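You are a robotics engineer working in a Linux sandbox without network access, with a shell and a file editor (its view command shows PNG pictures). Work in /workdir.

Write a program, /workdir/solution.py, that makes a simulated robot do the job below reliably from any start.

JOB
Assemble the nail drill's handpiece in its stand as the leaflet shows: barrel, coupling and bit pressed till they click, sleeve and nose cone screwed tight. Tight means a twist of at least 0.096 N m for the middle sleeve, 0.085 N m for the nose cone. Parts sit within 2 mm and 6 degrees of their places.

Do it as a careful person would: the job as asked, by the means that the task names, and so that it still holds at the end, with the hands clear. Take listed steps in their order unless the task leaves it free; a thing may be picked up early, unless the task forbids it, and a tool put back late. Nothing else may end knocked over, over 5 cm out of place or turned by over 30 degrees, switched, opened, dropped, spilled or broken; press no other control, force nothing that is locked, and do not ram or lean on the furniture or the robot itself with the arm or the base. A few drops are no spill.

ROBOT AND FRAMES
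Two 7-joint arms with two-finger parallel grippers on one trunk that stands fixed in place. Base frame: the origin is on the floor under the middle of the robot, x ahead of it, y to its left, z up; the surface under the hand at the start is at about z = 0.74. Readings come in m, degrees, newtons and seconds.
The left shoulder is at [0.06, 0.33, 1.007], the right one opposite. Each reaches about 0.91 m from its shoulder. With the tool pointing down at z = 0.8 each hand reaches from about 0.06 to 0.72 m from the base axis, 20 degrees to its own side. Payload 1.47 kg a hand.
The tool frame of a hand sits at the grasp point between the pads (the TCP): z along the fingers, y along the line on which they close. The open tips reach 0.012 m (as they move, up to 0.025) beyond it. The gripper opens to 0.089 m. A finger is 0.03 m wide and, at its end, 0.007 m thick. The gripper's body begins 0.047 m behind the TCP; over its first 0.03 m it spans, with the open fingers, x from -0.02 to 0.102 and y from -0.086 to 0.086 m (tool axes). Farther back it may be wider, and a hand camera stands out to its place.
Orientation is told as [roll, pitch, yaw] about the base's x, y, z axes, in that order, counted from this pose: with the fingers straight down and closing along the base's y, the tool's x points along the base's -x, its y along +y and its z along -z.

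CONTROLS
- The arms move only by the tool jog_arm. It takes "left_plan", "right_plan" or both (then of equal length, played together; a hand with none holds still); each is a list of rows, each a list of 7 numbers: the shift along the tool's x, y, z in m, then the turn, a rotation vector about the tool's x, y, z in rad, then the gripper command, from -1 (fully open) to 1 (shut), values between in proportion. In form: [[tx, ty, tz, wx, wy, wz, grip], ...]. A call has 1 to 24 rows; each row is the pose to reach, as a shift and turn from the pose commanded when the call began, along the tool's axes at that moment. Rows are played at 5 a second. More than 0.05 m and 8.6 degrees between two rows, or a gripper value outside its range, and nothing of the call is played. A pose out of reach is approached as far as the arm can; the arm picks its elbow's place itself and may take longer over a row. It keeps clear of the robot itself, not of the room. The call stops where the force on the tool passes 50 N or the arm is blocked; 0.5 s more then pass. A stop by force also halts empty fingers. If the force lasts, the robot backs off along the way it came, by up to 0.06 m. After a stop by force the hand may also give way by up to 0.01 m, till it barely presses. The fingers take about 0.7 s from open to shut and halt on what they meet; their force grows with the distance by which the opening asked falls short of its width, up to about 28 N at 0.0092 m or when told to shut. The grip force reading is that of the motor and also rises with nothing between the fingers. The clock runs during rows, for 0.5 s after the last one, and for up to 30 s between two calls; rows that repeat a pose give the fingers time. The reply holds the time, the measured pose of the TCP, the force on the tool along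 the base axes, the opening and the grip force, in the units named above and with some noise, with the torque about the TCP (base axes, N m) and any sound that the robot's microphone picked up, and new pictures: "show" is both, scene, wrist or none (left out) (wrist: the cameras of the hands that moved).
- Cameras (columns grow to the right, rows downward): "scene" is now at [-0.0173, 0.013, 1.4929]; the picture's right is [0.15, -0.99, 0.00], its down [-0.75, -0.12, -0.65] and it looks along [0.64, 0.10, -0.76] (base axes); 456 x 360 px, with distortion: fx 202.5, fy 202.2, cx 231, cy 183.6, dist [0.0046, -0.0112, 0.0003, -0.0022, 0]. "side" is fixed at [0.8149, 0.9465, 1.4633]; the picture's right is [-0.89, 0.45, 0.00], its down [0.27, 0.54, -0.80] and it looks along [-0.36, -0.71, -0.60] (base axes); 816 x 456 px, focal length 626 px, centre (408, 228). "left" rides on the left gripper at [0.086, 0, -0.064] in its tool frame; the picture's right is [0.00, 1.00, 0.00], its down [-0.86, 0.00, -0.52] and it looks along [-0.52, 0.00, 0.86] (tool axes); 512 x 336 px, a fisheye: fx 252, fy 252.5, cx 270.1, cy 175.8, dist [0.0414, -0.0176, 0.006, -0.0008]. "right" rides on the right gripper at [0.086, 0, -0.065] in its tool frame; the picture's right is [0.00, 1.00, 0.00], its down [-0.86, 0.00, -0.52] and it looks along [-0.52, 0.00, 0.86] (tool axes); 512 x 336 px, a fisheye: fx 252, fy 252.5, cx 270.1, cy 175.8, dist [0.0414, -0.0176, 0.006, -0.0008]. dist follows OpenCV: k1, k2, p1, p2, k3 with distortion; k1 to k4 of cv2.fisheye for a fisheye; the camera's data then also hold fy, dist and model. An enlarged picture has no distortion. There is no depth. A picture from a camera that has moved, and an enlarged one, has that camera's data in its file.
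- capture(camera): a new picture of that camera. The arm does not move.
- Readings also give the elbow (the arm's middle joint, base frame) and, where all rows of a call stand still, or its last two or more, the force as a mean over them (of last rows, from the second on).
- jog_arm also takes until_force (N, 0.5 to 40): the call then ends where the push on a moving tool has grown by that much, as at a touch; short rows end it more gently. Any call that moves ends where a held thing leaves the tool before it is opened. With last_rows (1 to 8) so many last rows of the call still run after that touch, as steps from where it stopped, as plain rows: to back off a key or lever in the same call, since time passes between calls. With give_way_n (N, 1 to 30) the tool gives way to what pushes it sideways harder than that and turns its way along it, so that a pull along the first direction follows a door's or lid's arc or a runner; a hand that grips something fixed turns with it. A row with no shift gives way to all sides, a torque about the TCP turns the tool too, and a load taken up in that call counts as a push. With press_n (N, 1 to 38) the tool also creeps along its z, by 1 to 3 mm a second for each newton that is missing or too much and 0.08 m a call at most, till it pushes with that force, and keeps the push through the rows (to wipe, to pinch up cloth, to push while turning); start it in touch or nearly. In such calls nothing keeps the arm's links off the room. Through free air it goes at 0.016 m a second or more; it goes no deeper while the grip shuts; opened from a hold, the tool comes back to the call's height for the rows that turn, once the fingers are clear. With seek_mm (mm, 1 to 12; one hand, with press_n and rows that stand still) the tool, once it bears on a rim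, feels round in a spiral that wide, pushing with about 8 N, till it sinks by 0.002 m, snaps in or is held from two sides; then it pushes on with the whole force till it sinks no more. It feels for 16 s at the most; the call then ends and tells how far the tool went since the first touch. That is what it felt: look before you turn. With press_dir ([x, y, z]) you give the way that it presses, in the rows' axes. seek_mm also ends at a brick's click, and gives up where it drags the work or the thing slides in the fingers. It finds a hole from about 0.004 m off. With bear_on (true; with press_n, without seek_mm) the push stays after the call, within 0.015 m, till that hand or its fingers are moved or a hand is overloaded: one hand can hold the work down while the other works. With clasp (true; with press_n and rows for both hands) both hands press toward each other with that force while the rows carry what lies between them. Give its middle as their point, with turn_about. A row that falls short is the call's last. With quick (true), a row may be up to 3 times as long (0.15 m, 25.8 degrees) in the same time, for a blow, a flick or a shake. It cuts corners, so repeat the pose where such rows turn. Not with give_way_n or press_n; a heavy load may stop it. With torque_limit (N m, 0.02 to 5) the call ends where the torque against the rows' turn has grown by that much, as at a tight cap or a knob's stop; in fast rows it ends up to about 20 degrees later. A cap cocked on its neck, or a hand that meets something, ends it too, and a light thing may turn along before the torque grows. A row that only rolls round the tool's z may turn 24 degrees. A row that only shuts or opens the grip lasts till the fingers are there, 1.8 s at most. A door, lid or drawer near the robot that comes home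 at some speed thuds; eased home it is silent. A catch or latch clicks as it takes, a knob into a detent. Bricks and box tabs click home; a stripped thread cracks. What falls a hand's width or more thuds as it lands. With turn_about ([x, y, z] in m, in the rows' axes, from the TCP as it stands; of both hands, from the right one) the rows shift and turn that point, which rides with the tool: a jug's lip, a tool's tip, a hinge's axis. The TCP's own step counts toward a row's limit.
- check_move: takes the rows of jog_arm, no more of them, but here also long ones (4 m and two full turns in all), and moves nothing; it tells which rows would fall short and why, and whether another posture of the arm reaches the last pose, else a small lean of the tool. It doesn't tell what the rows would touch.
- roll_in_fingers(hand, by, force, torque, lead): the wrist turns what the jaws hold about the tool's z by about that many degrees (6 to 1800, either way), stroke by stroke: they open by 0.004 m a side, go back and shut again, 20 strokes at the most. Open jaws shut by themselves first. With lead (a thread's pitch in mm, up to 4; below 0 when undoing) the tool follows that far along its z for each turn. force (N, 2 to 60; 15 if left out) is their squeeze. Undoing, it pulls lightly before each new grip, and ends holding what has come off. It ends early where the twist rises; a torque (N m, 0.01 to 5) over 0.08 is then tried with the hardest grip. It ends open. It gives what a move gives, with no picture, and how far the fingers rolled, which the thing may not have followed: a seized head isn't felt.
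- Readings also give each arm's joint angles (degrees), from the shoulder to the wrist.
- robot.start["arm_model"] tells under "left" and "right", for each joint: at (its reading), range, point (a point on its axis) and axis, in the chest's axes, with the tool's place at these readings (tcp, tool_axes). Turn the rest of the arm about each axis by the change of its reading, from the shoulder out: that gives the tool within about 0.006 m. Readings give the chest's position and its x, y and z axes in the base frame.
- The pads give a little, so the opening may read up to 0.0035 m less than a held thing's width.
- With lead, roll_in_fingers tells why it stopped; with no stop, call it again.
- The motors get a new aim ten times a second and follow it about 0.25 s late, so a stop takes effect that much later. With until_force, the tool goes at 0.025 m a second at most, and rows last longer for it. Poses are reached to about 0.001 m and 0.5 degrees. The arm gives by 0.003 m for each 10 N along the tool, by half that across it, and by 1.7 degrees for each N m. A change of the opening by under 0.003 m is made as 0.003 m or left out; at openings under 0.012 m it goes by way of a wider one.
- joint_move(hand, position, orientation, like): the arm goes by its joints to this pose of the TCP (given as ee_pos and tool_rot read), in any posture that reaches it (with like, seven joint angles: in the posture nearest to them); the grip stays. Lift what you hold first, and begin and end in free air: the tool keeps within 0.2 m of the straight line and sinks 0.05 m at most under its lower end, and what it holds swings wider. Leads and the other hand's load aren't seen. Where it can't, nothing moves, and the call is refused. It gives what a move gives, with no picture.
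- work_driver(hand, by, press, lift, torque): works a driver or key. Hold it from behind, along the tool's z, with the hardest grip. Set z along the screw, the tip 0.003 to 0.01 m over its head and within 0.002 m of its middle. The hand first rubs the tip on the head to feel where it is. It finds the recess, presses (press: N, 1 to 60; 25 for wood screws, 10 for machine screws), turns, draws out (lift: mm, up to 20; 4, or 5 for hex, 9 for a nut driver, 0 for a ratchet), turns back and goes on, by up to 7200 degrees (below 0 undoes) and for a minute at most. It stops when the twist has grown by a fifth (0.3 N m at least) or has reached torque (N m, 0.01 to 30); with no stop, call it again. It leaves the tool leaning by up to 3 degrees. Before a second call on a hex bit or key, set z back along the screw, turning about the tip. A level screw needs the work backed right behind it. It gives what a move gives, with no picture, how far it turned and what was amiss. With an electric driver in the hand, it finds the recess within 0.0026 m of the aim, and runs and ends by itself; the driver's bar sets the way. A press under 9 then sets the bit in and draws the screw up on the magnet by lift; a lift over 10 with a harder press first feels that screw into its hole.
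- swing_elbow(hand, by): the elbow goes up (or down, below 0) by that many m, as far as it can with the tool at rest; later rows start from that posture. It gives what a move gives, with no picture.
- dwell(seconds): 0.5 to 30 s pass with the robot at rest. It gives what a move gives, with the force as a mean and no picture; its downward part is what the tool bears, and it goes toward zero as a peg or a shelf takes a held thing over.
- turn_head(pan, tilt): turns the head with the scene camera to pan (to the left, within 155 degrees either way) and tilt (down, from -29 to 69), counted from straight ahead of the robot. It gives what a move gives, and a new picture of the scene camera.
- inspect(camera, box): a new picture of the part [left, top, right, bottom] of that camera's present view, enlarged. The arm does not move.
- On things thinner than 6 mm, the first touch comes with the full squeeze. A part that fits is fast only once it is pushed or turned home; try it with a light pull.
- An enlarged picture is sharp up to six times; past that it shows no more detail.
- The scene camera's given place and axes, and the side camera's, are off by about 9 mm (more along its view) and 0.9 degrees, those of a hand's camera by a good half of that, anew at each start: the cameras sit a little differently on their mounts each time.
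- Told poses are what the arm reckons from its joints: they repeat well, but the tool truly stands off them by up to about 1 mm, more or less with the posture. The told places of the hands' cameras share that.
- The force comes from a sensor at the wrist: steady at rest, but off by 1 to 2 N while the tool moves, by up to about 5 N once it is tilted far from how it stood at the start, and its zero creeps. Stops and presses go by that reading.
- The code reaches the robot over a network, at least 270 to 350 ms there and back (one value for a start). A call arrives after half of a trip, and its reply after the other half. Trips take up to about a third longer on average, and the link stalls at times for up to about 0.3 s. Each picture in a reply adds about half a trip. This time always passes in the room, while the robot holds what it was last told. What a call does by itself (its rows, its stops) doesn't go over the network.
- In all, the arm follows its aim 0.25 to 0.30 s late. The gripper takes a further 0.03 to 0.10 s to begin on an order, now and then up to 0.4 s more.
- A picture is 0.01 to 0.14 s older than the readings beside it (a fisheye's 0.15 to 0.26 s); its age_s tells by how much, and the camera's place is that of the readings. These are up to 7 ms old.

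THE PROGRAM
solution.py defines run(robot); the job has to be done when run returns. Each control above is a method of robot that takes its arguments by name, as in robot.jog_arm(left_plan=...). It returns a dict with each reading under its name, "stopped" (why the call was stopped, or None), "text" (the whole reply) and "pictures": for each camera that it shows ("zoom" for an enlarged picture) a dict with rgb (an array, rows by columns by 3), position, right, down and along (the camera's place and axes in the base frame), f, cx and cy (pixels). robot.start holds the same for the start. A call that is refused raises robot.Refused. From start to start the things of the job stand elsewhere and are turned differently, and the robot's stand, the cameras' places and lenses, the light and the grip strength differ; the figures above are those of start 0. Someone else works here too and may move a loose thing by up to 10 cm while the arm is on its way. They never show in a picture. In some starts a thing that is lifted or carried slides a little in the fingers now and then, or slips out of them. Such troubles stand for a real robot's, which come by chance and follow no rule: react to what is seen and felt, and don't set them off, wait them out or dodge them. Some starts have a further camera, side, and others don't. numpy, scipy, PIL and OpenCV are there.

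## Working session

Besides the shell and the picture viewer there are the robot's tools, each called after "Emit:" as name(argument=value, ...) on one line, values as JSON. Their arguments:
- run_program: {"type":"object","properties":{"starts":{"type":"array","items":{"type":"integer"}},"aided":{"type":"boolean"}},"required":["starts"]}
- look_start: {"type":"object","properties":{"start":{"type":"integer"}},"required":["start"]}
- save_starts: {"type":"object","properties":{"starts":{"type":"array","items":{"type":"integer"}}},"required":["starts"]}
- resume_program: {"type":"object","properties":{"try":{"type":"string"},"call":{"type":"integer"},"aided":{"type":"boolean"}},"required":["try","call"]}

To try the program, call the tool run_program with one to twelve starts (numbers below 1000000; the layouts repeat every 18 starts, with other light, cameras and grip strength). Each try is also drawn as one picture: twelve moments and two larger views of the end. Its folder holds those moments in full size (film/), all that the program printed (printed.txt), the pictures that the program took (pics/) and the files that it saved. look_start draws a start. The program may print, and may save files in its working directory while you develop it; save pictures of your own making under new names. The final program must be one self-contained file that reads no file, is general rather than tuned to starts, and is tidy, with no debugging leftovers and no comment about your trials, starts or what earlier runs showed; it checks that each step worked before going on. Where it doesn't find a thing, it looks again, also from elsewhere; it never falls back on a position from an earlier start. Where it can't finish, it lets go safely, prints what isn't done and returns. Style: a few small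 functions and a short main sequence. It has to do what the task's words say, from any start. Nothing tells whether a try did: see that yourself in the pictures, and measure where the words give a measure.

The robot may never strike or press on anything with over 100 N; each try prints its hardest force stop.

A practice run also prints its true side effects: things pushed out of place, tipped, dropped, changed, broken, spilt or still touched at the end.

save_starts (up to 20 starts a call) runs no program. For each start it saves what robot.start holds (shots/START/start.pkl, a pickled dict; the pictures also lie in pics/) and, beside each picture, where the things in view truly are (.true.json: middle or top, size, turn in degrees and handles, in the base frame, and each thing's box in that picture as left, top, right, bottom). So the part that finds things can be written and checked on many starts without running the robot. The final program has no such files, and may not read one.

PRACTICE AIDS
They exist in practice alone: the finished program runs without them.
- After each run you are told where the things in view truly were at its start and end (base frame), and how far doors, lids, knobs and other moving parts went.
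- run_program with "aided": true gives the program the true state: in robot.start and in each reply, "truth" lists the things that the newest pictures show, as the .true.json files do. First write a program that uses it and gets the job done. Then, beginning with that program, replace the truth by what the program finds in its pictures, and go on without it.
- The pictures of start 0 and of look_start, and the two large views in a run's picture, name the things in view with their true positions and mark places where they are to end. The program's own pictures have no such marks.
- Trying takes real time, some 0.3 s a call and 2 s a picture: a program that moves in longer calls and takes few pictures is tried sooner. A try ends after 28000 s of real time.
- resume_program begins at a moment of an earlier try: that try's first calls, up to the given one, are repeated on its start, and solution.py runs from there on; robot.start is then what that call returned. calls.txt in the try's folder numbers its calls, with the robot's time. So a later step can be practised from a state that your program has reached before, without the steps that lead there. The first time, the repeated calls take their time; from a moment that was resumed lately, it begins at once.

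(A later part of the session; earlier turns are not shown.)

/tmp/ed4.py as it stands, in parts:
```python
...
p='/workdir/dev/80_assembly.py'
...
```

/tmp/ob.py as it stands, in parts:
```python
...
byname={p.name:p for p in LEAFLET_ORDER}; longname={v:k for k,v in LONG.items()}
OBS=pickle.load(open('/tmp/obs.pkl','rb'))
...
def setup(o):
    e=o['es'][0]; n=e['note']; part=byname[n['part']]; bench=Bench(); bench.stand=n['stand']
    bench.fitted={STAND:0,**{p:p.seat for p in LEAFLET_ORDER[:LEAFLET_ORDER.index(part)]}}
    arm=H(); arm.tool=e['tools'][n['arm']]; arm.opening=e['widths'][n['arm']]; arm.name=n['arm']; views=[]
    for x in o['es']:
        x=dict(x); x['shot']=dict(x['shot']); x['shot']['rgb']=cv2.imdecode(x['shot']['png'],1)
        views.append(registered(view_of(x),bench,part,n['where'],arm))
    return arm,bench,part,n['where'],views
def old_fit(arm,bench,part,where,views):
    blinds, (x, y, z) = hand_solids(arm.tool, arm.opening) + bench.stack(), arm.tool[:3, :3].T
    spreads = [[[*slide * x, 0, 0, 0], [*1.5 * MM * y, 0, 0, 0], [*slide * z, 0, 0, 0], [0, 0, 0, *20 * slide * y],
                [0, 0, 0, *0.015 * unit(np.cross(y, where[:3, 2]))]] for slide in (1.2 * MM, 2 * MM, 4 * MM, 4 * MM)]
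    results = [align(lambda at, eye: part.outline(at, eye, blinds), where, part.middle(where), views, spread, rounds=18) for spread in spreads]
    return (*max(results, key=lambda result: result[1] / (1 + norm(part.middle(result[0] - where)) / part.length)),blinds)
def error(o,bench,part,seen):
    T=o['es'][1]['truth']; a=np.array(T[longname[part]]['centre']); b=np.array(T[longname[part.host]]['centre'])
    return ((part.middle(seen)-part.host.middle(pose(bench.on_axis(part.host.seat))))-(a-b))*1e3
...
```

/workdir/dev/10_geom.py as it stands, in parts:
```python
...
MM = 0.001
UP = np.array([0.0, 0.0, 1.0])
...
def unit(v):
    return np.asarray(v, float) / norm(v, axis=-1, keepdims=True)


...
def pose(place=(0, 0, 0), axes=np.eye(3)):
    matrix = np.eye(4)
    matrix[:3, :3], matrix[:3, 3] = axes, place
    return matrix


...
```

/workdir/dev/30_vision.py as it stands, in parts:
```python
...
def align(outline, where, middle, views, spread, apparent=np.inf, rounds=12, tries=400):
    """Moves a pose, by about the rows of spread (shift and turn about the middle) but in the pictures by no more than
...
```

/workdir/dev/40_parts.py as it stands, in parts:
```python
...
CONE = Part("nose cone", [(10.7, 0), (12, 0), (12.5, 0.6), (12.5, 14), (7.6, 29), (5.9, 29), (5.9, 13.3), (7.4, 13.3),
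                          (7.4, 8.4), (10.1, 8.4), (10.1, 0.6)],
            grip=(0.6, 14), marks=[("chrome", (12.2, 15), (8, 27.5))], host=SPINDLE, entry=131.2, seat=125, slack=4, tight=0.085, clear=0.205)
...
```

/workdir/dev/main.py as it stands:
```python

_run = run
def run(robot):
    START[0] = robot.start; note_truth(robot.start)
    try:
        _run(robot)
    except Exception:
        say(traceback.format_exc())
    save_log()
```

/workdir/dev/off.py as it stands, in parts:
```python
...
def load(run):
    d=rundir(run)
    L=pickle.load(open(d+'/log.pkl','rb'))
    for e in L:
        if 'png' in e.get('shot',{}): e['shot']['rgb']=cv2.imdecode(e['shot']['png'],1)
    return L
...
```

View /tmp/a.png

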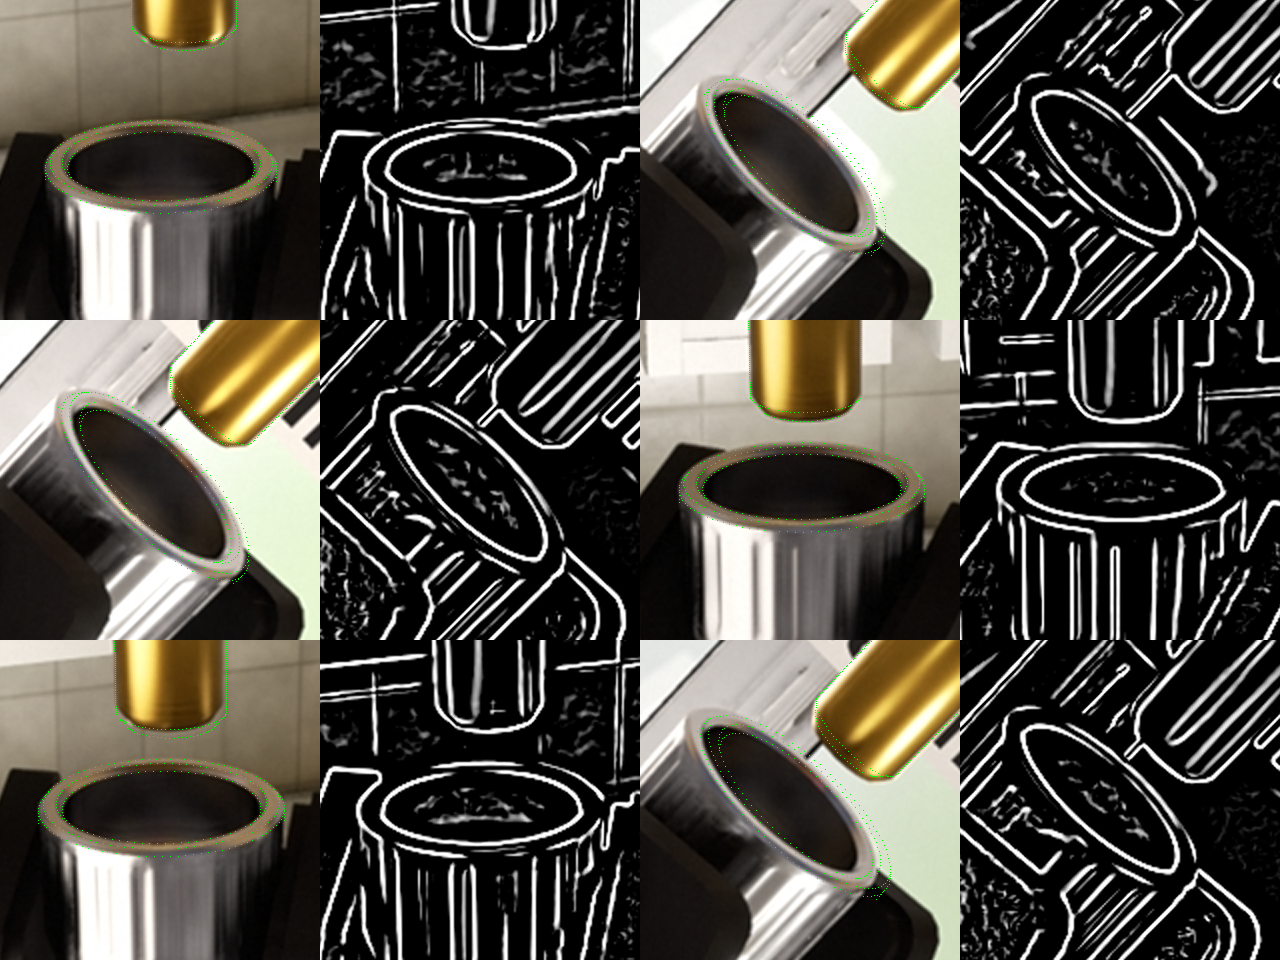

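```bash
cd /workdir && cat > /tmp/ob5.py <<'EOF'
exec(open('/tmp/ob.py').read())
def refine(arm,bench,part,seen,views,blinds,upto=1,count=300):
    def outline(at,eye):
        P,D=part.outline(at,eye,blinds,count); keep=(P-at[:3,3])@at[:3,2]<upto
        return P[keep],D[keep]
    for view in views:
        side=unit(np.cross(seen[:3,3]-view.eye,UP))
        alone=align(outline,seen,seen[:3,3],[view],[[*MM*side,0,0,0],[0,0,0.5*MM,0,0,0]],rounds=15,tries=200)[0]
        seen=pose((alone-seen)[:3,3]*[1,1,0.5])@seen
    return seen
R={}
for o in [o for o in OBS if o['run'][:2] in ('32','33') or o['part']=='nose cone'][int(sys.argv[1])::2]:
    n=o['es'][0]['note']; p=byname[o['part']]
    if (n['where']-n['stand'])[2,3]<max(p.entry+0.004,0.15*(p is CONE)): continue
    try: s=setup(o)
    except Trouble: continue
    arm,bench,part,where,views=s
    seen,sc,blinds=old_fit(*s)
    key=part.name+('33' if o['run'][:2]=='33' else '')
    r=R.setdefault(key,{})
    r.setdefault('id',[]).append((o['run'],o['n']))
    r.setdefault('old',[]).append(error(o,bench,part,seen))
    r.setdefault('ref',[]).append(error(o,bench,part,refine(arm,bench,part,seen,views,blinds)))
    if part is CONE: r.setdefault('mouth',[]).append(error(o,bench,part,refine(arm,bench,part,seen,views,blinds,0.002)))
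    r.setdefault('foot6',[]).append(error(o,bench,part,refine(arm,bench,part,seen,views,blinds,0.006)))
pickle.dump(R,open('/tmp/ob5_%s.pkl'%sys.argv[1],'wb'))
EOF
cat > /tmp/ob5s.py <<'EOF'
import pickle,numpy as np
np.set_printoptions(precision=2,suppress=True,linewidth=200)
A=[pickle.load(open('/tmp/ob5_%d.pkl'%i,'rb')) for i in (0,1)]
for k in A[0]:
  for m in A[0][k]:
    if m=='id': continue
    E=np.array(A[0][k][m]+A[1].get(k,{}).get(m,[])); d=np.hypot(E[:,0],E[:,1]); print('%-14s %-6s'%(k,m),len(E),'rms',np.sqrt((E**2).mean(0)),'pct',np.percentile(d,[50,75,90,100]),'>1.5:',(d>1.5).sum())
EOF
(python3 /tmp/ob5.py 0 & python3 /tmp/ob5.py 1; wait); python3 /tmp/ob5s.py
```

```text
nose cone      old    42 rms [1.3  1.03 0.34] pct [1.36 2.02 2.81 3.54] >1.5: 17
nose cone      ref    42 rms [1.31 1.05 0.32] pct [1.33 2.08 2.78 3.53] >1.5: 18
nose cone      mouth  42 rms [0.97 1.09 0.31] pct [0.73 1.15 2.62 4.  ] >1.5: 8
nose cone      foot6  42 rms [1.2  0.98 0.31] pct [0.85 1.98 2.48 3.64] >1.5: 15
barrel         old    12 rms [0.46 0.41 1.8 ] pct [0.52 0.73 0.82 1.12] >1.5: 0
barrel         ref    12 rms [0.47 0.42 1.81] pct [0.52 0.73 0.86 1.16] >1.5: 0
barrel         foot6  12 rms [0.49 0.44 1.73] pct [0.5  0.74 0.9  1.28] >1.5: 0
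coupling       old    13 rms [0.59 0.71 0.5 ] pct [0.89 1.07 1.33 1.41] >1.5: 0
coupling       ref    13 rms [0.6  0.77 0.43] pct [0.92 1.08 1.33 1.41] >1.5: 0
coupling       foot6  13 rms [0.6 0.6 0.4] pct [0.87 0.99 1.06 1.31] >1.5: 0
middle sleeve  old    16 rms [0.69 1.01 0.35] pct [0.87 1.56 1.86 2.5 ] >1.5: 5
middle sleeve  ref    16 rms [0.71 0.82 0.31] pct [0.85 1.02 1.57 2.55] >1.5: 3
middle sleeve  foot6  16 rms [0.59 0.68 0.3 ] pct [0.76 0.98 1.37 1.75] >1.5: 2
bearing        old    13 rms [0.68 0.66 0.33] pct [0.65 0.81 1.24 2.31] >1.5: 1
bearing        ref    13 rms [0.7  0.74 0.33] pct [0.68 0.96 1.38 2.31] >1.5: 1
bearing        foot6  13 rms [0.87 0.76 0.41] pct [0.74 1.01 1.85 2.6 ] >1.5: 2
lock ring      old    15 rms [1.13 0.42 0.27] pct [0.67 1.49 2.01 2.4 ] >1.5: 4
lock ring      ref    15 rms [1.01 0.4  0.28] pct [0.6  1.15 1.9  2.39] >1.5: 3
lock ring      foot6  15 rms [0.84 0.47 0.28] pct [0.57 1.05 1.47 2.21] >1.5: 2
bit            old    12 rms [0.45 0.45 0.37] pct [0.51 0.85 0.97 1.  ] >1.5: 0
bit            ref    12 rms [0.45 0.45 0.39] pct [0.51 0.86 0.97 0.98] >1.5: 0
bit            foot6  12 rms [0.82 0.55 0.29] pct [0.5  0.94 1.01 2.66] >1.5: 1
motor          old    13 rms [0.4  0.43 0.46] pct [0.46 0.7  0.9  0.95] >1.5: 0
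motor          ref    13 rms [0.41 0.44 0.44] pct [0.47 0.69 0.91 0.97] >1.5: 0
motor          foot6  13 rms [0.57 0.48 0.38] pct [0.69 0.76 0.99 1.5 ] >1.5: 0
spindle        old    13 rms [1.   0.69 0.54] pct [0.79 0.92 1.55 3.29] >1.5: 2
spindle        ref    13 rms [1.   0.69 0.47] pct [0.79 0.92 1.55 3.29] >1.5: 2
spindle        foot6  13 rms [1.07 0.74 0.46] pct [0.78 0.99 1.81 3.3 ] >1.5: 3
nose cone33    old    9 rms [1.43 0.45 0.36] pct [1.27 1.83 2.15 2.37] >1.5: 4
nose cone33    ref    9 rms [0.62 0.51 0.37] pct [0.66 0.89 1.11 1.39] >1.5: 0
nose cone33    mouth  9 rms [0.58 0.61 0.38] pct [0.68 0.79 1.32 1.61] >1.5: 1
nose cone33    foot6  9 rms [0.58 0.56 0.38] pct [0.7  0.79 1.16 1.5 ] >1.5: 1
```

```bash
cd /workdir && python3 - <<'EOF'
s=open('/tmp/ob5.py').read()
s=s.replace("upto=1,count=300):","upto=1,count=300,slides=(1,)):").replace("alone=align(outline,seen,seen[:3,3],[view],[[*MM*side,0,0,0],[0,0,0.5*MM,0,0,0]],rounds=15,tries=200)[0]","alone=max((align(outline,seen,seen[:3,3],[view],[[*k*MM*side,0,0,0],[0,0,0.5*MM,0,0,0]],rounds=15,tries=200) for k in slides),key=last)[0]")
i=s.index("    r.setdefault('ref'"); j=s.index("pickle.dump(R")
s=s[:i]+"""    for name,a in (('m2',(0.002,300,(1,))),('m2w',(0.002,300,(0.7,2))),('m2wc',(0.002,700,(0.7,2))),('m4wc',(0.004,700,(0.7,2)))):
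        try: r.setdefault(name,[]).append(error(o,bench,part,refine(arm,bench,part,seen,views,blinds,*a)))
        except Exception as e: print(o['run'],o['n'],repr(e)[:80])
"""+s[j:]
s=s.replace("if o['run'][:2] in ('32','33') or o['part']=='nose cone'","if byname[o['part']].section[0,0]>0 and o['run']!='31.81'")
open('/tmp/ob6.py','w').write(s)
EOF
(python3 /tmp/ob6.py 0 & python3 /tmp/ob6.py 1; wait); python3 /tmp/ob5s.py
```

```text
coupling       old    26 rms [0.57 0.73 0.5 ] pct [0.85 1.01 1.29 2.04] >1.5: 1
coupling       m2     26 rms [0.56 0.61 0.46] pct [0.74 0.94 1.09 1.59] >1.5: 1
coupling       m2w    26 rms [0.65 0.84 0.51] pct [0.74 1.   1.23 3.5 ] >1.5: 2
coupling       m2wc   26 rms [0.6  0.7  0.51] pct [0.75 0.99 1.22 2.26] >1.5: 2
coupling       m4wc   26 rms [0.56 0.62 0.5 ] pct [0.75 0.93 1.07 1.62] >1.5: 1
middle sleeve  old    28 rms [0.64 0.86 0.38] pct [0.8  1.09 1.67 2.52] >1.5: 6
middle sleeve  m2     28 rms [0.66 0.88 0.34] pct [0.81 1.11 1.63 3.11] >1.5: 4
middle sleeve  m2w    28 rms [0.65 0.88 0.34] pct [0.8  1.12 1.64 3.1 ] >1.5: 4
middle sleeve  m2wc   28 rms [0.69 0.76 0.33] pct [0.81 1.16 1.67 2.05] >1.5: 5
middle sleeve  m4wc   28 rms [0.54 0.61 0.33] pct [0.71 0.95 1.14 1.65] >1.5: 1
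bearing        old    25 rms [0.69 0.63 0.37] pct [0.7  0.85 1.36 2.3 ] >1.5: 2
bearing        m2     25 rms [0.63 0.57 0.4 ] pct [0.68 0.82 1.35 1.92] >1.5: 2
bearing        m2w    25 rms [0.5  0.55 0.4 ] pct [0.68 0.8  0.94 1.7 ] >1.5: 1
bearing        m2wc   25 rms [0.66 0.6  0.4 ] pct [0.68 0.84 1.28 2.48] >1.5: 1
bearing        m4wc   25 rms [0.81 0.63 0.4 ] pct [0.73 0.87 1.55 2.59] >1.5: 3
nose cone      old    42 rms [1.34 1.   0.36] pct [1.38 2.02 2.79 3.54] >1.5: 18
nose cone      m2     42 rms [0.92 1.07 0.33] pct [0.75 1.3  2.19 4.01] >1.5: 9
nose cone      m2w    42 rms [1.03 1.4  0.32] pct [0.75 1.31 3.52 4.61] >1.5: 10
nose cone      m2wc   42 rms [1.13 1.74 0.32] pct [0.78 1.6  3.25 8.25] >1.5: 11
nose cone      m4wc   42 rms [1.11 0.98 0.31] pct [0.87 1.52 2.52 3.97] >1.5: 11
lock ring      old    26 rms [0.87 0.41 0.3 ] pct [0.63 1.   1.5  2.41] >1.5: 3
lock ring      m2     26 rms [0.77 0.45 0.32] pct [0.74 0.95 1.07 2.05] >1.5: 2
lock ring      m2w    26 rms [0.79 0.44 0.33] pct [0.7  1.   1.23 2.05] >1.5: 2
lock ring      m2wc   26 rms [0.83 0.44 0.33] pct [0.73 1.03 1.34 2.2 ] >1.5: 2
lock ring      m4wc   26 rms [0.66 0.43 0.31] pct [0.63 0.78 1.08 2.21] >1.5: 1
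nose cone33    old    9 rms [1.37 0.46 0.35] pct [1.26 1.84 2.12 2.27] >1.5: 3
nose cone33    m2     9 rms [0.67 0.61 0.38] pct [0.68 1.17 1.33 1.62] >1.5: 1
nose cone33    m2w    9 rms [0.67 0.61 0.38] pct [0.68 1.18 1.33 1.62] >1.5: 1
nose cone33    m2wc   9 rms [0.65 0.59 0.38] pct [0.68 1.08 1.29 1.58] >1.5: 1
nose cone33    m4wc   9 rms [0.64 0.59 0.39] pct [0.7  1.02 1.28 1.59] >1.5: 1
```

```bash
cd /workdir && cat full.sh && wc -l dev/[1-8][0-9]_*.py dev/hooks.py dev/main.py && cat dev/80_assembly.py
```

```text
#!/bin/bash
./mk.sh dev/[1-8][0-9]_*.py dev/hooks.py dev/main.py; python3 -m py_compile solution.py
   96 dev/10_geom.py
  292 dev/20_arm.py
  163 dev/30_vision.py
  149 dev/40_parts.py
  172 dev/45_scene.py
  190 dev/50_seeing.py
  125 dev/60_grasp.py
   98 dev/70_handling.py
  334 dev/80_assembly.py
  104 dev/hooks.py
    9 dev/main.py
 1732 total


# ---------------------------------------------------------------- work at the stack

LEANS = (0, 8, 16)


def upright_at(arm, place):
    """The tool's pose that stands the held part upright on a place, with the least turn."""
    return along(place, UP, (arm.tool @ arm.held)[:3, 0]) @ inverse(arm.held)


def foot_height(arm, bench):
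    return (arm.tool @ arm.held - bench.stand)[2, 3]


def watch(arm, bench, part):
    """Points a hand's camera at the top of the stack from its own side and low down, at a wide angle to where it was,
    and so that the other hand hides little of a part that it holds. The nose cone's flanks mirror the fingers,
    so that is watched from below, where its mouth shows."""
    target, holder = bench.on_axis(bench.top()), arm.other
    elevations = (-18, -10, -2) if part is CONE and holder.held is not None else (6, -2, 16)
    offsets = grid(range(-10, 111, 10), elevations)
    directions = np.array([heading(180 - arm.side * azimuth, elevation) for azimuth, elevation in offsets])
    costs = 9 * (directions @ unit((arm.tool @ arm.CAMERA)[:3, 3] - target)) ** 2 + ((offsets[:, 1] - elevations[0]) / 12) ** 2
    if holder.held is not None:
        hand = hand_solids(holder.tool, holder.opening)
        shown = np.sqrt([1 + len(part.outline(holder.tool @ holder.held, target + 0.22 * way, hand)[0]) for way in directions])
        costs += 6 * (1 - shown / shown.max())
    aim(arm, bench, target, directions, 0.22, costs + 0.5 * RANDOM.random(len(costs)))


def side_view(arm, bench, part, where):
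    """A picture of a part on or over the stack, with the mouth of its host."""
    mouth = bench.fitted[part.host] + part.host.length
    low, high = min(mouth, part.entry) - 0.027, (where - bench.stand)[2, 3] + part.length + 0.01
    view = arm.picture(bench.on_axis((low + high) / 2), high - low)
    return registered(view, bench, part, where, arm.other)


def registered(view, bench, part, where, holder):
    """The view with its camera shifted till the mouth of a part's host shows where it is reckoned to be, as the stack
    may lean a little."""
    host = part.host
    mouth, (right, down, ahead) = bench.on_axis(bench.fitted[host] + host.length), view.camera[:3, :3].T
    blinds = hand_solids(holder.tool, holder.opening) + part.solids(where)
    guides = [other for other in bench.fitted if other is host or other not in (part, STAND, BARREL, MOTOR, COUPLING)]
    points, lines = map(np.concatenate, zip(*(guide.outline(pose(bench.on_axis(bench.fitted[guide])), view.eye, blinds + bench.stack(guide))
                                              for guide in guides)))
    spreads = [[[*shift * right, 0, 0, 0], [*shift / 2 * down, 0, 0, 0], [0, 0, 0, *ahead * (0.005 if host is STAND else 0.02)]]
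               for shift in (2 * MM, 5 * MM)]
    moved, score = max((align(lambda at, _: (apply(at, points), lines @ at[:3, :3].T), pose(), mouth, [view], spread, rounds=18)
                        for spread in spreads), key=last)
    say('    register', host.name, score, (apply(moved, mouth) - mouth) * 1e3, angle(moved[:3, 2], UP), 'from', round(azimuth_of(-ahead)), round(90 - angle(-ahead, UP)))
    if score < 0.16:
        raise Trouble(f"the {host.name} is not where it was")
    view.camera = pose(mouth - apply(moved, mouth)) @ view.camera
    return view


def observe(arm, bench, part):
    """Measures, in two pictures from the other hand, how the held part hangs over its host, and tells by how much that
    differs from what was reckoned. It may have slid between the pads."""
    where, views = arm.tool @ arm.held, []
    NOTE.update(where=where, part=part.name, arm=arm.name, stand=bench.stand)
    for _ in range(2):
        if views or not arm.other.sees(where[:3, 3]):
            watch(arm.other, bench, part)
        views.append(side_view(arm.other, bench, part, where))
    blinds, (x, y, z) = hand_solids(arm.tool, arm.opening) + bench.stack(), arm.tool[:3, :3].T
    spreads = [[[*slide * x, 0, 0, 0], [*1.5 * MM * y, 0, 0, 0], [*slide * z, 0, 0, 0], [0, 0, 0, *20 * slide * y],
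                [0, 0, 0, *0.015 * unit(np.cross(y, where[:3, 2]))]] for slide in (1.2 * MM, 2 * MM, 4 * MM, 4 * MM)]
    results = [align(lambda at, eye: part.outline(at, eye, blinds), where, part.middle(where), views, spread, rounds=18) for spread in spreads]
    seen, score = max(results, key=lambda result: result[1] / (1 + norm(part.middle(result[0] - where)) / part.length))
    say('  held', (seen - where)[:3, 3] * 1e3, 'tilt', angle(seen[:3, 2], UP), 'score', [round(r[1], 2) for r in results], 'off', (seen - bench.stand)[:2, 3] * 1e3)
    DEBUG(views, [(part, seen), (part.host, pose(bench.on_axis(bench.fitted[part.host])))], blinds)
    if score < 0.18:
        return np.inf
    arm.held = inverse(arm.tool) @ seen
    return norm(apply(seen - where, [[0, 0, 0], [0, 0, 0.03]]), axis=1).max()


def line_up(arm, bench, part):
    """Holds the part upright just over the stack: a little short of its axis, as the arm yields outward when it pushes.
    The joints move in steps, so it takes some tries to come close."""
    for _ in range(3):
        change = observe(arm, bench, part)
        seated = upright_at(arm, bench.on_axis(part.seat + part.slack))
        if hand_room(seated[None], part.width, bench.solids(), seated[:3, 3])[0] < -5 * MM:
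            raise Trouble(f"the {part.name} sits too far askew in the fingers")
        arm.jog(upright_at(arm, bench.on_axis(bench.top() + 7 * MM)), pace=0.004)
        if change < 4 * MM:
            break
    else:
        raise Trouble(f"the {part.name} was not made out in the fingers")
    place = bench.on_axis(bench.top()) + 0.3 * MM * unit((arm.chain.points[0] - bench.on_axis(0)) * [1, 1, 0])
    for height in (3.5, 2, 3, 1.5, 2.5, 1.5):
        arm.jog(upright_at(arm, place + height * MM * UP), pace=0.002)
        if norm((arm.tool @ arm.held)[:2, 3] - place[:2]) < 0.35 * MM and height < 3.5:
            break


def lower(arm, bench, part):
    """Lowers the held part till it bears, feels round if that is on a rim, pushes a snug part in far enough to stay,
    and tells whether it has gone in."""
    def sink_to(height, force):
        arm.jog(arm.shifted((height - foot_height(arm, bench)) * UP), pace=0.0014, until_force=force)
        say('  lowered to', (arm.tool @ arm.held - bench.stand)[:3, 3] * 1e3, arm.reading('contact_force')); tell_truth(part)

    unloaded, clicks, mouth = arm.reading("contact_force")[2], arm.rig.clicks, part.entry + 1.5 * MM * part.snug
    say('  poised', (arm.tool @ arm.held - bench.stand)[:3, 3] * 1e3, arm.reading('contact_force'))
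    sink_to(part.seat - 2.5 * MM, 6)
    if foot_height(arm, bench) > part.entry:
        spiral = [arm.shifted(1.4 * MM * min(1, step / 4, (24 - step) / 8) * heading(45 * step)) for step in range(1, 25)]
        arm.jog(*spiral, press_n=max(1, 4 + unloaded), press_dir=(-UP @ arm.tool[:3, :3]).tolist())
        say('  wiggled to', (arm.tool @ arm.held - bench.stand)[:3, 3] * 1e3, arm.reading('contact_force')); tell_truth(part)
    if arm.rig.clicks == clicks and part.inverted[0] < foot_height(arm, bench) < part.inverted[1]:
        arm.held, arm.source = flipped(part, arm.held), flipped(part, arm.source)
        raise Trouble(f"the {part.name} is upside down")
    for _ in range(3):
        if part.snug and arm.rig.clicks == clicks and foot_height(arm, bench) < mouth:
            sink_to(part.seat - 7 * MM, 12)
        for _ in range(4):
            push = arm.reading("contact_force")[2] - unloaded
            if push > 1.5:
                arm.jog(arm.shifted(0.45 * MM * push * UP))
        if part is BEARING:  # the fingers hide it in its seat
            break
        if abs(foot_height(arm, bench) - part.entry) < 3 * MM:
            observe(arm, bench, part)
            say('  checked', foot_height(arm, bench) * 1e3); tell_truth(part)
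        if not part.entry < foot_height(arm, bench) < mouth:
            break
    return foot_height(arm, bench) < mouth


def insert(arm, bench, part):
    """Brings the held part over the stack, puts it into its host and lets go; tells whether it clicked."""
    TAG[0] = 'insert ' + part.name
    drop, clicks = bench.drop(part), arm.rig.clicks
    goals = docks_at(bench.on_axis(part.seat + drop)) @ inverse(arm.held)
    seated = pose(-drop * UP) @ goals
    cramped = hand_room(pose(part.slack * UP) @ seated, part.width, bench.solids(), bench.on_axis(0.1)) < -MM
    far = arm.chain.postures(seated, bench.solids())[1] == np.inf
    arm.reach(goals, bench.solids() + [bench.layer(drop)], sprawl(arm, goals) + 9 * cramped + 9 * far, room=MM)
    for _ in range(5):
        line_up(arm, bench, part)
        if lower(arm, bench, part):
            break
        arm.jog(arm.shifted((bench.top() + 8 * MM - foot_height(arm, bench)) * UP), pace=0.005)
    else:
        raise Trouble(f"the {part.name} does not go in")
    bench.fitted[part] = max(part.seat, foot_height(arm, bench))
    let_go(arm, part)
    return arm.rig.clicks > clicks


def measure(arm, bench, part):
    """Finds from the side how far a part that was put on the stack stands over its seat."""
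    TAG[0] = 'measure ' + part.name
    for attempt in range(3):
        if attempt or not arm.sees(bench.on_axis(bench.top())):
            watch(arm, bench, part)
        view = side_view(arm, bench, part, pose(bench.on_axis(bench.fitted[part])))
        blinds = hand_solids(arm.other.tool, arm.other.opening) + bench.stack(without=part)
        where, score = max((fit(part, pose(bench.on_axis(height)), [view], 0.0006, 1.5, 0.002, blinds, rounds=18)
                            for height in (part.seat, part.seat + 4 * MM, bench.fitted[part])), key=last)
        say('  measured', (where - bench.stand)[:3, 3] * 1e3, 'tilt', angle(where[:3, 2], UP), score); tell_truth(part, STAND)
        DEBUG([view], [(part, where), (part.host, pose(bench.on_axis(bench.fitted[part.host])))], blinds)
        height = (where - bench.stand)[2, 3]
        if score * max(0.7, part.likeness(where, [view], blinds)) > 0.2 and height > part.seat - 3 * MM:
            bench.fitted[part] = height
            return height - part.seat
    bench.lose(part, bench.on_axis(0))
    raise Trouble(f"the {part.name} is not on the stack")


def off_centre(bench, part, where, views):
    """How far views from above show a part's foot to be from the axis of its host, if they show the host."""
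    halfway = pose((where - bench.stand)[:3, 3] * [0.5, 0.5, 0] + bench.on_axis(part.host.seat))
    host, score = fit(part.host, halfway, views, 0.0015, 1, 0.0005, bench.stack(without=part.host), rounds=18)
    say('  off centre', apply(inverse(host), where[:3, 3])[:2] * 1e3, score)
    return norm(apply(inverse(host), where[:3, 3])[:2]) * (score > 0.25)


def tips_at(place, azimuth, lean, opening):
    """The tool's pose with the fingertips at a place, pointing down or leaning toward the robot to reach farther."""
    return pose(place) @ turn([0, 1, 0], -lean) @ pose(axes=TOOL_DOWN) @ turn(UP, azimuth) @ pose([0, 0, -fingertip(opening)])


def straighten(arm, bench, part, azimuths):
    """Pinches a part that leans on the stack from several sides in turn."""
    opening = part.width + 0.02
    for azimuth in azimuths:
        arm.jog(tips_at(bench.on_axis(bench.fitted[part] + 3 * MM), azimuth, 0, part.width), opening=opening, pace=0.005, until_force=6)
        arm.jog(opening=0, hold=1)
        arm.jog(opening=opening, hold=1)
    arm.jog(arm.shifted((part.length + 0.03) * UP), pace=0.012)


def over_stack(rig, bench, part, opening):
    """Brings the hand that reaches best over the topmost part. Gives its arm, the middle of the part, and the tool's azimuth."""
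    TAG[0] = 'over ' + part.name
    where, options = pose(bench.on_axis(bench.fitted[part])), grid(range(0, 360, 30), LEANS)
    goals = np.array([tips_at(bench.on_axis(bench.top() + 0.03), *option, opening) for option in options])
    arm = min(rig.arms, key=lambda each: (each.chain.postures(goals, bench.solids())[1] + options[:, 1] / 2).min())
    park(arm.other, bench)
    best = arm.reach(goals, bench.solids(), options[:, 1] / 2, room=0.01)
    arm.jog(opening=max(opening, 0.03))
    goal, views, blinds = goals[best], [], bench.stack(without=part)
    quarter = -90 * np.sign(arm.joints[6] * arm.chain.forward(arm.joints[None])[2][0, 6] @ goal[:3, 2])
    for spin in (quarter, 0):
        arm.jog(goal @ turn(UP, spin))
        views.append(arm.picture(part.middle(where), part.length + 0.04))
        views[-1].ignored = views[-1].cover(hand_solids(arm.tool, arm.opening), MM)
    seen, score = max((fit(part, start, views, 0.0015, 8 * (start is not where), 0.001, blinds, rounds=18)
                       for start in cocked(part, where)), key=last)
    say('  over', arm.name, (seen - where)[:3, 3] * 1e3, angle(seen[:3, 2], UP), score, np.degrees(arm.joints[6]), options[best]); DEBUG(views, [(part, seen)], blinds)
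    if score < 0.17:
        raise Trouble(f"the {part.name} was not made out from above")
    if angle(seen[:3, 2], UP) > 10 or (part.snug and off_centre(bench, part, seen, views) > 2.2 * MM):
        if part is COUPLING:  # pulling it off would lift the motor out
            straighten(arm, bench, part, [options[best, 0], options[best, 0] + quarter])
        else:
            del bench.fitted[part]
            bench.loose[part] = seen
        raise Trouble(f"the {part.name} sits askew")
    arm.jog(opening=opening)
    return arm, part.middle(seen), options[best, 0]


def press(rig, bench, part, again):
    """Pushes a part down with a fingertip, harder and harder, till it clicks. The arm yields sideways under the load:
    that is made up for on the way down and undone on the way up, so as not to drag the stack. Gives the arm and
    whether the part has clicked or, if it is not one that clicks, was felt to be home."""
    arm, middle, azimuth = over_stack(rig, bench, part, 0.0)
    goals = np.array([tips_at(middle + part.length / 2 * UP, azimuth, lean, 0.0) for lean in LEANS])
    reached = arm.chain.solve(pose(5 * MM * UP) @ goals, np.array([arm.joints] * len(goals)))[1]
    goal = goals[reached.argmax()] @ pose([0, 3.5 * MM if part is BIT else 0, 0])
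    home = (goal[:3, 3] - middle + bench.on_axis(part.seat + part.length / 2))[2]
    clicks, unloaded, most = rig.clicks, arm.reading("contact_force")[2], 43 if part.clicks or again else 35 if part.snug else 18
    arm.jog(pose(5 * MM * UP) @ goal, pace=0.008)
    pushes, aside = [0.0], np.zeros(3)
    while rig.clicks == clicks and pushes[-1] < most and arm.tool[2, 3] > home - 4 * MM and len(pushes) < 24:
        back = np.clip((goal - arm.tool)[:3, 3], -1.5 * MM, 1.5 * MM) * [1, 1, 0]
        stopped = arm.jog(arm.shifted(back - np.clip((most - pushes[-1]) / 4, 1, 3.5) * MM * UP), pace=0.002)["stopped"]
        pushes.append(arm.reading("contact_force")[2] - unloaded)
        aside += back * (pushes[-1] > 2)
        say('    press', (arm.tool - goal)[:3, 3] * 1e3, arm.reading("contact_force"), (arm.tool[2, 3] - home) * 1e3)
        if stopped:
            break
    done = rig.clicks > clicks if part.clicks else arm.tool[2, 3] - home < (2 if again else 1) * MM
    release = pushes[-1] * (0.8 * MM * UP - aside / max(1, *pushes))
    arm.jog(arm.shifted(release), arm.shifted(release + 0.025 * UP), pace=0.006)
    say('    released', release * 1e3, (arm.tool - goal)[:3, 3] * 1e3)
    return arm, done


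def screw(rig, bench, part, again):
    """Turns a part down its thread till the twist is well over what it needs, drawing a stack that leans upright;
    gives the arm and whether it got there."""
    opening = part.width + 9 * MM
    arm, middle, azimuth = over_stack(rig, bench, part, opening)
    height = max(part.grip[0] + 1.5 * MM, part.grip[1] - 0.016) - part.length / 2
    goal = tips_at(middle + np.r_[0.6 * (bench.stand[:3, 3] - middle)[:2], height], azimuth, 0, opening)
    arm.jog(pose(0.012 * UP) @ goal, goal, pace=0.004, until_force=6)
    if again:
        rig.call("roll_in_fingers", hand=arm.name, by=-360, force=40, lead=-PITCH)
    for _ in range(3):
        stopped = rig.call("roll_in_fingers", hand=arm.name, by=900, force=20, torque=1.35 * part.tight, lead=PITCH)["stopped"]
        say('    rolled', (arm.tool - goal)[:3, 3] * 1e3, arm.reading('contact_force'))
        if stopped:
            break
    arm.jog(opening=opening)
    arm.jog(arm.shifted((bench.top() - bench.fitted[part] + 0.02) * UP), pace=0.012)
    return arm, "torque" in (stopped or "")


def assemble(rig, bench, part):
    """Puts a part in its place and makes it fast, going over a step again where it did not work."""
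    free, fast, efforts = not (part.snug or part.tight), False, 0
    for attempt in range(10):
        try:
            free_hands(rig, bench, part)
            if attempt % 3 == 2:
                calibrate(rig, bench)
            if part in bench.fitted and efforts >= 3:
                loosen(nearer(rig, bench.on_axis(0)), bench, part)
            if part not in bench.fitted:
                arm = fetch(rig, bench, part)
                fast, efforts = insert(arm, bench, part), 0
                if measure(arm.other, bench, part) < TOLERANCE and (fast or free):
                    return True
            efforts += 1
            arm, done = (screw if part.tight else press)(rig, bench, part, again=efforts > 1)
            fast = done or (fast and part.clicks)
            if measure(arm, bench, part) < TOLERANCE and fast:
                return True
            raise Trouble(f"the {part.name} is not home")
        except Trouble as trouble:
            print(f"Trouble: {trouble}.")
            say('TROUBLE', trouble); tell_truth(part)
            if isinstance(trouble, Missing):
                break
    with contextlib.suppress(Trouble):
        free_hands(rig, bench, part)
    return False


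def prepare(rig, bench):
    """Finds the stand and the parts; tells whether the stand was found."""
    for _ in range(3):
        try:
            get_bearings(rig, bench)
            search(rig, bench, LEAFLET_ORDER)
            checkpoint('searched', rig, bench)
            return True
        except Trouble as trouble:
            print(f"Trouble: {trouble}.")
            say('TROUBLE', trouble)
    return False


def run(robot):
    rig, bench, undone = Rig(robot), Bench(), list(LEAFLET_ORDER)
    if prepare(rig, bench):
        while undone and assemble(rig, bench, undone[0]):
            bench.fitted[undone[0]] = undone[0].seat
            checkpoint('done ' + undone[0].name, rig, bench)
            undone.pop(0)
    for arm in rig.arms:
        with contextlib.suppress(Trouble):
            park(arm, bench)
    print("Not fitted: " + ", ".join(part.name for part in undone) if undone else "The handpiece is assembled.")
```

```bash
cd /workdir && cat dev/hooks.py dev/main.py; cat /tmp/ob6.py; cat /tmp/edit.py
```

```text
import pickle, time, traceback
_out = open('out.txt', 'w') if 'NOLOG' not in globals() else None
LOG = []
TRUTH = {}
T0 = time.time()
def say(*a):
    print('%4d' % (time.time() - T0), ' '.join(str(np.round(x, 4).tolist()) if isinstance(x, (np.ndarray, float)) else str(x) for x in a), file=_out, flush=True)
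def note_truth(r):
    for t in r.get('truth') or []:
        TRUTH[t['name']] = t
_call = Rig.call
NCALL = [0]
TAG = ['']
NOTE = {}
def call(self, control, **a):
    try:
        r = _call(self, control, **a)
    except Trouble as e:
        say('  !refused', str(e)[:40]); raise
    NCALL[0] += 1
    if r.get('time', 0) > 3200: raise SystemError('time cap')
    note_truth(r)
    extra = [l for l in r['text'].split('\n') if not l.startswith(('left_', 'right_', 'chest', 'head', 'time', 'left joints', 'right joints', 'stops so far', 'hardest press'))]
    if control not in ('inspect', 'capture', 'turn_head', 'check_move') and (extra or r['stopped']):
        say('  #%d' % NCALL[0], control, ' | '.join(extra)[:500])
    if control == 'inspect':
        shot = dict(r['pictures']['zoom']); shot['png'] = cv2.imencode('.png', shot.pop('rgb'))[1]
        arm = getattr(self, a['camera'], None)
        LOG.append(dict(note=dict(NOTE), tag=TAG[0], n=NCALL[0], cam=a['camera'], box=a['box'], shot=shot, mount=None if arm is None else arm.mount_error, white=None if arm is None else arm.white,
                        tools={x.name: x.tool for x in self.arms}, widths={x.name: x.opening for x in self.arms}, truth=dict(TRUTH)))
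    return r
Rig.call = call
JOGS = []
_jog = Arm.jog
def jog(self, *goals, **k):
    before = self.tool
    r = _jog(self, *goals, **k)
    if goals: JOGS.append((self.name, NCALL[0], TAG[0], before, goals[-1], self.tool, k, r['stopped'], self.reading('contact_force'), self.joints))
    return r
Arm.jog = jog
def save_log():
    pickle.dump(JOGS, open('jogs.pkl', 'wb'))
    pickle.dump(LOG, open('log.pkl', 'wb'))
SIZES = {'handpiece stand': 'stand', 'drill motor': 'motor', 'ball bearing': 'bearing', 'chuck spindle': 'spindle', 'lock ring': 'ring', 'handpiece barrel': 'barrel',
         'shaft coupling': 'coupling', 'middle sleeve': 'sleeve', 'nose cone': 'cone', 'carbide barrel bit': 'bit'}
import io, base64, zlib
def _rebuild(name, state):
    o = globals()[name].__new__(globals()[name]); vars(o).update(state); return o
class _P(pickle.Pickler):
    def persistent_id(s, o):
        if isinstance(o, Part): return 'part:' + o.name
        if isinstance(o, Arm): return 'arm:' + o.name
        if o is Bench or o is Solid or o is View: return 'class:' + o.__name__
def checkpoint(label, rig, bench, **extra):
    start = {k: v for k, v in START[0].items() if k not in ('pictures', 'truth')}
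    start.update({k: v for k, v in rig.readings.items() if k not in ('pictures', 'truth')})
    start['pictures'] = {k: {**v, 'rgb': np.zeros(v['rgb'].shape, np.uint8)} for k, v in START[0]['pictures'].items()}
    arms = {a.name: {k: v for k, v in vars(a).items() if k not in ('rig', 'other', 'chain', 'lens')} for a in rig.arms}
    f = io.BytesIO(); pickle.dump((start, NCALL[0], dict(TRUTH)), f); _P(f).dump((bench, arms, extra))
    open('cp_%03d_%s.txt' % (NCALL[0], label.replace(' ', '_')), 'w').write(base64.b64encode(zlib.compress(f.getvalue())).decode())
    say('== checkpoint', NCALL[0], label, 't', rig.readings['time'])
START = [None]
def restore(robot):
    f = io.BytesIO(zlib.decompress(base64.b64decode(STATE))); start, NCALL[0], truth = pickle.load(f); TRUTH.update(truth)
    START[0] = start
    class Old: pass
    old = Old(); old.start = start
    rig = Rig(old); rig.robot = robot; rig.readings.update(robot.start if robot else {})
    class U(pickle.Unpickler):
        def persistent_load(s, i):
            kind, name = i.split(':')
            if kind == 'class': return globals()[name]
            return getattr(rig, name) if kind == 'arm' else {**{p.name: p for p in LEAFLET_ORDER + [STAND]}, 'sleeve': SLEEVE}[name]
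        def find_class(s, module, name):
            return globals()[name] if name in ('Bench', 'Solid', 'View') else super().find_class(module, name)
    bench, arms, extra = U(f).load(); vars(bench).setdefault("shunned", [])
    for a in rig.arms: vars(a).update(arms[a.name])
    return rig, bench, extra
def _reduce_class(cls):
    return cls
LONG = {'handpiece barrel': BARREL, 'drill motor': MOTOR, 'shaft coupling': COUPLING, 'middle sleeve': SLEEVE, 'ball bearing': BEARING,
        'chuck spindle': SPINDLE, 'lock ring': RING, 'nose cone': CONE, 'carbide barrel bit': BIT, 'handpiece stand': STAND}
def true_place(part):
    return np.array(TRUTH[{v: k for k, v in LONG.items()}[part]]['centre'])
def tell_truth(*parts):
    for n, p in LONG.items():
        if p in parts and n in TRUTH: t = TRUTH[n]; say('   truth', p.name, t['centre'], 'yaw', t.get('yaw'), 'tilt', t.get('tilt'), t.get('foot_top_z'))
def DEBUG(views, items, blinds=()):
    ims = []
    for v in views:
        im = v.rgb.astype(np.uint8)
        for k, (p, w) in enumerate(items):
            pts = p.outline(w, v.eye, list(blinds) + [s for q, u in items if q is not p for s in q.solids(u)])[0]
            for u in v.pixels(pts) if len(pts) else []:
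                if 0 <= u[0] < im.shape[1] - 1 and 0 <= u[1] < im.shape[0] - 1: im[int(round(u[1])), int(round(u[0]))] = [(0, 255, 0), (255, 255, 0)][k > 0]
        ims.append(im)
    cv2.imwrite('d_%03d_%s.jpg' % (NCALL[0], TAG[0].replace(' ', '_')), np.hstack(ims)[..., ::-1], [cv2.IMWRITE_JPEG_QUALITY, 92, cv2.IMWRITE_JPEG_SAMPLING_FACTOR, cv2.IMWRITE_JPEG_SAMPLING_FACTOR_444])

def tell_found(score, part, where, tried):
    alt = max([f[0] for f in tried if f[1] is not part] + [0]); flip = max([f[0] for f in tried if f[1] is part and f[2][:3, 2] @ where[:3, 2] < 0] + [0])
    name = {v: k for k, v in LONG.items()}[part]
    err = 'err %.1f tilt %d/%d' % (norm(part.middle(where) - TRUTH[name]['centre']) * 1e3, angle(where[:3, 2], UP), TRUTH[name]['tilt']) if name in TRUTH else ''
    say('    #%d found %s %.2f alt %.2f flip %.2f' % (NCALL[0], part.name, score, alt, flip), err, part.middle(where).round(3), where[:3, 2].round(2))

_run = run
def run(robot):
    START[0] = robot.start; note_truth(robot.start)
    try:
        _run(robot)
    except Exception:
        say(traceback.format_exc())
    save_log()
exec(open('/tmp/ob.py').read())
def refine(arm,bench,part,seen,views,blinds,upto=1,count=300,slides=(1,)):
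    def outline(at,eye):
        P,D=part.outline(at,eye,blinds,count); keep=(P-at[:3,3])@at[:3,2]<upto
        return P[keep],D[keep]
    for view in views:
        side=unit(np.cross(seen[:3,3]-view.eye,UP))
        alone=max((align(outline,seen,seen[:3,3],[view],[[*k*MM*side,0,0,0],[0,0,0.5*MM,0,0,0]],rounds=15,tries=200) for k in slides),key=last)[0]
        seen=pose((alone-seen)[:3,3]*[1,1,0.5])@seen
    return seen
R={}
for o in [o for o in OBS if byname[o['part']].section[0,0]>0 and o['run']!='31.81'][int(sys.argv[1])::2]:
    n=o['es'][0]['note']; p=byname[o['part']]
    if (n['where']-n['stand'])[2,3]<max(p.entry+0.004,0.15*(p is CONE)): continue
    try: s=setup(o)
    except Trouble: continue
    arm,bench,part,where,views=s
    seen,sc,blinds=old_fit(*s)
    key=part.name+('33' if o['run'][:2]=='33' else '')
    r=R.setdefault(key,{})
    r.setdefault('id',[]).append((o['run'],o['n']))
    r.setdefault('old',[]).append(error(o,bench,part,seen))
    for name,a in (('m2',(0.002,300,(1,))),('m2w',(0.002,300,(0.7,2))),('m2wc',(0.002,700,(0.7,2))),('m4wc',(0.004,700,(0.7,2)))):
        try: r.setdefault(name,[]).append(error(o,bench,part,refine(arm,bench,part,seen,views,blinds,*a)))
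        except Exception as e: print(o['run'],o['n'],repr(e)[:80])
pickle.dump(R,open('/tmp/ob5_%s.pkl'%sys.argv[1],'wb'))
import re
def sub(path, old, new):
    s = open(path).read()
    assert s.count(old) == 1, (path, s.count(old), old[:60])
    open(path, 'w').write(s.replace(old, new))
def between(path, start, end, new):
    s = open(path).read()
    i = s.index(start); j = s.index(end, i) if end else len(s)
    open(path, 'w').write(s[:i] + new + s[j:])
```

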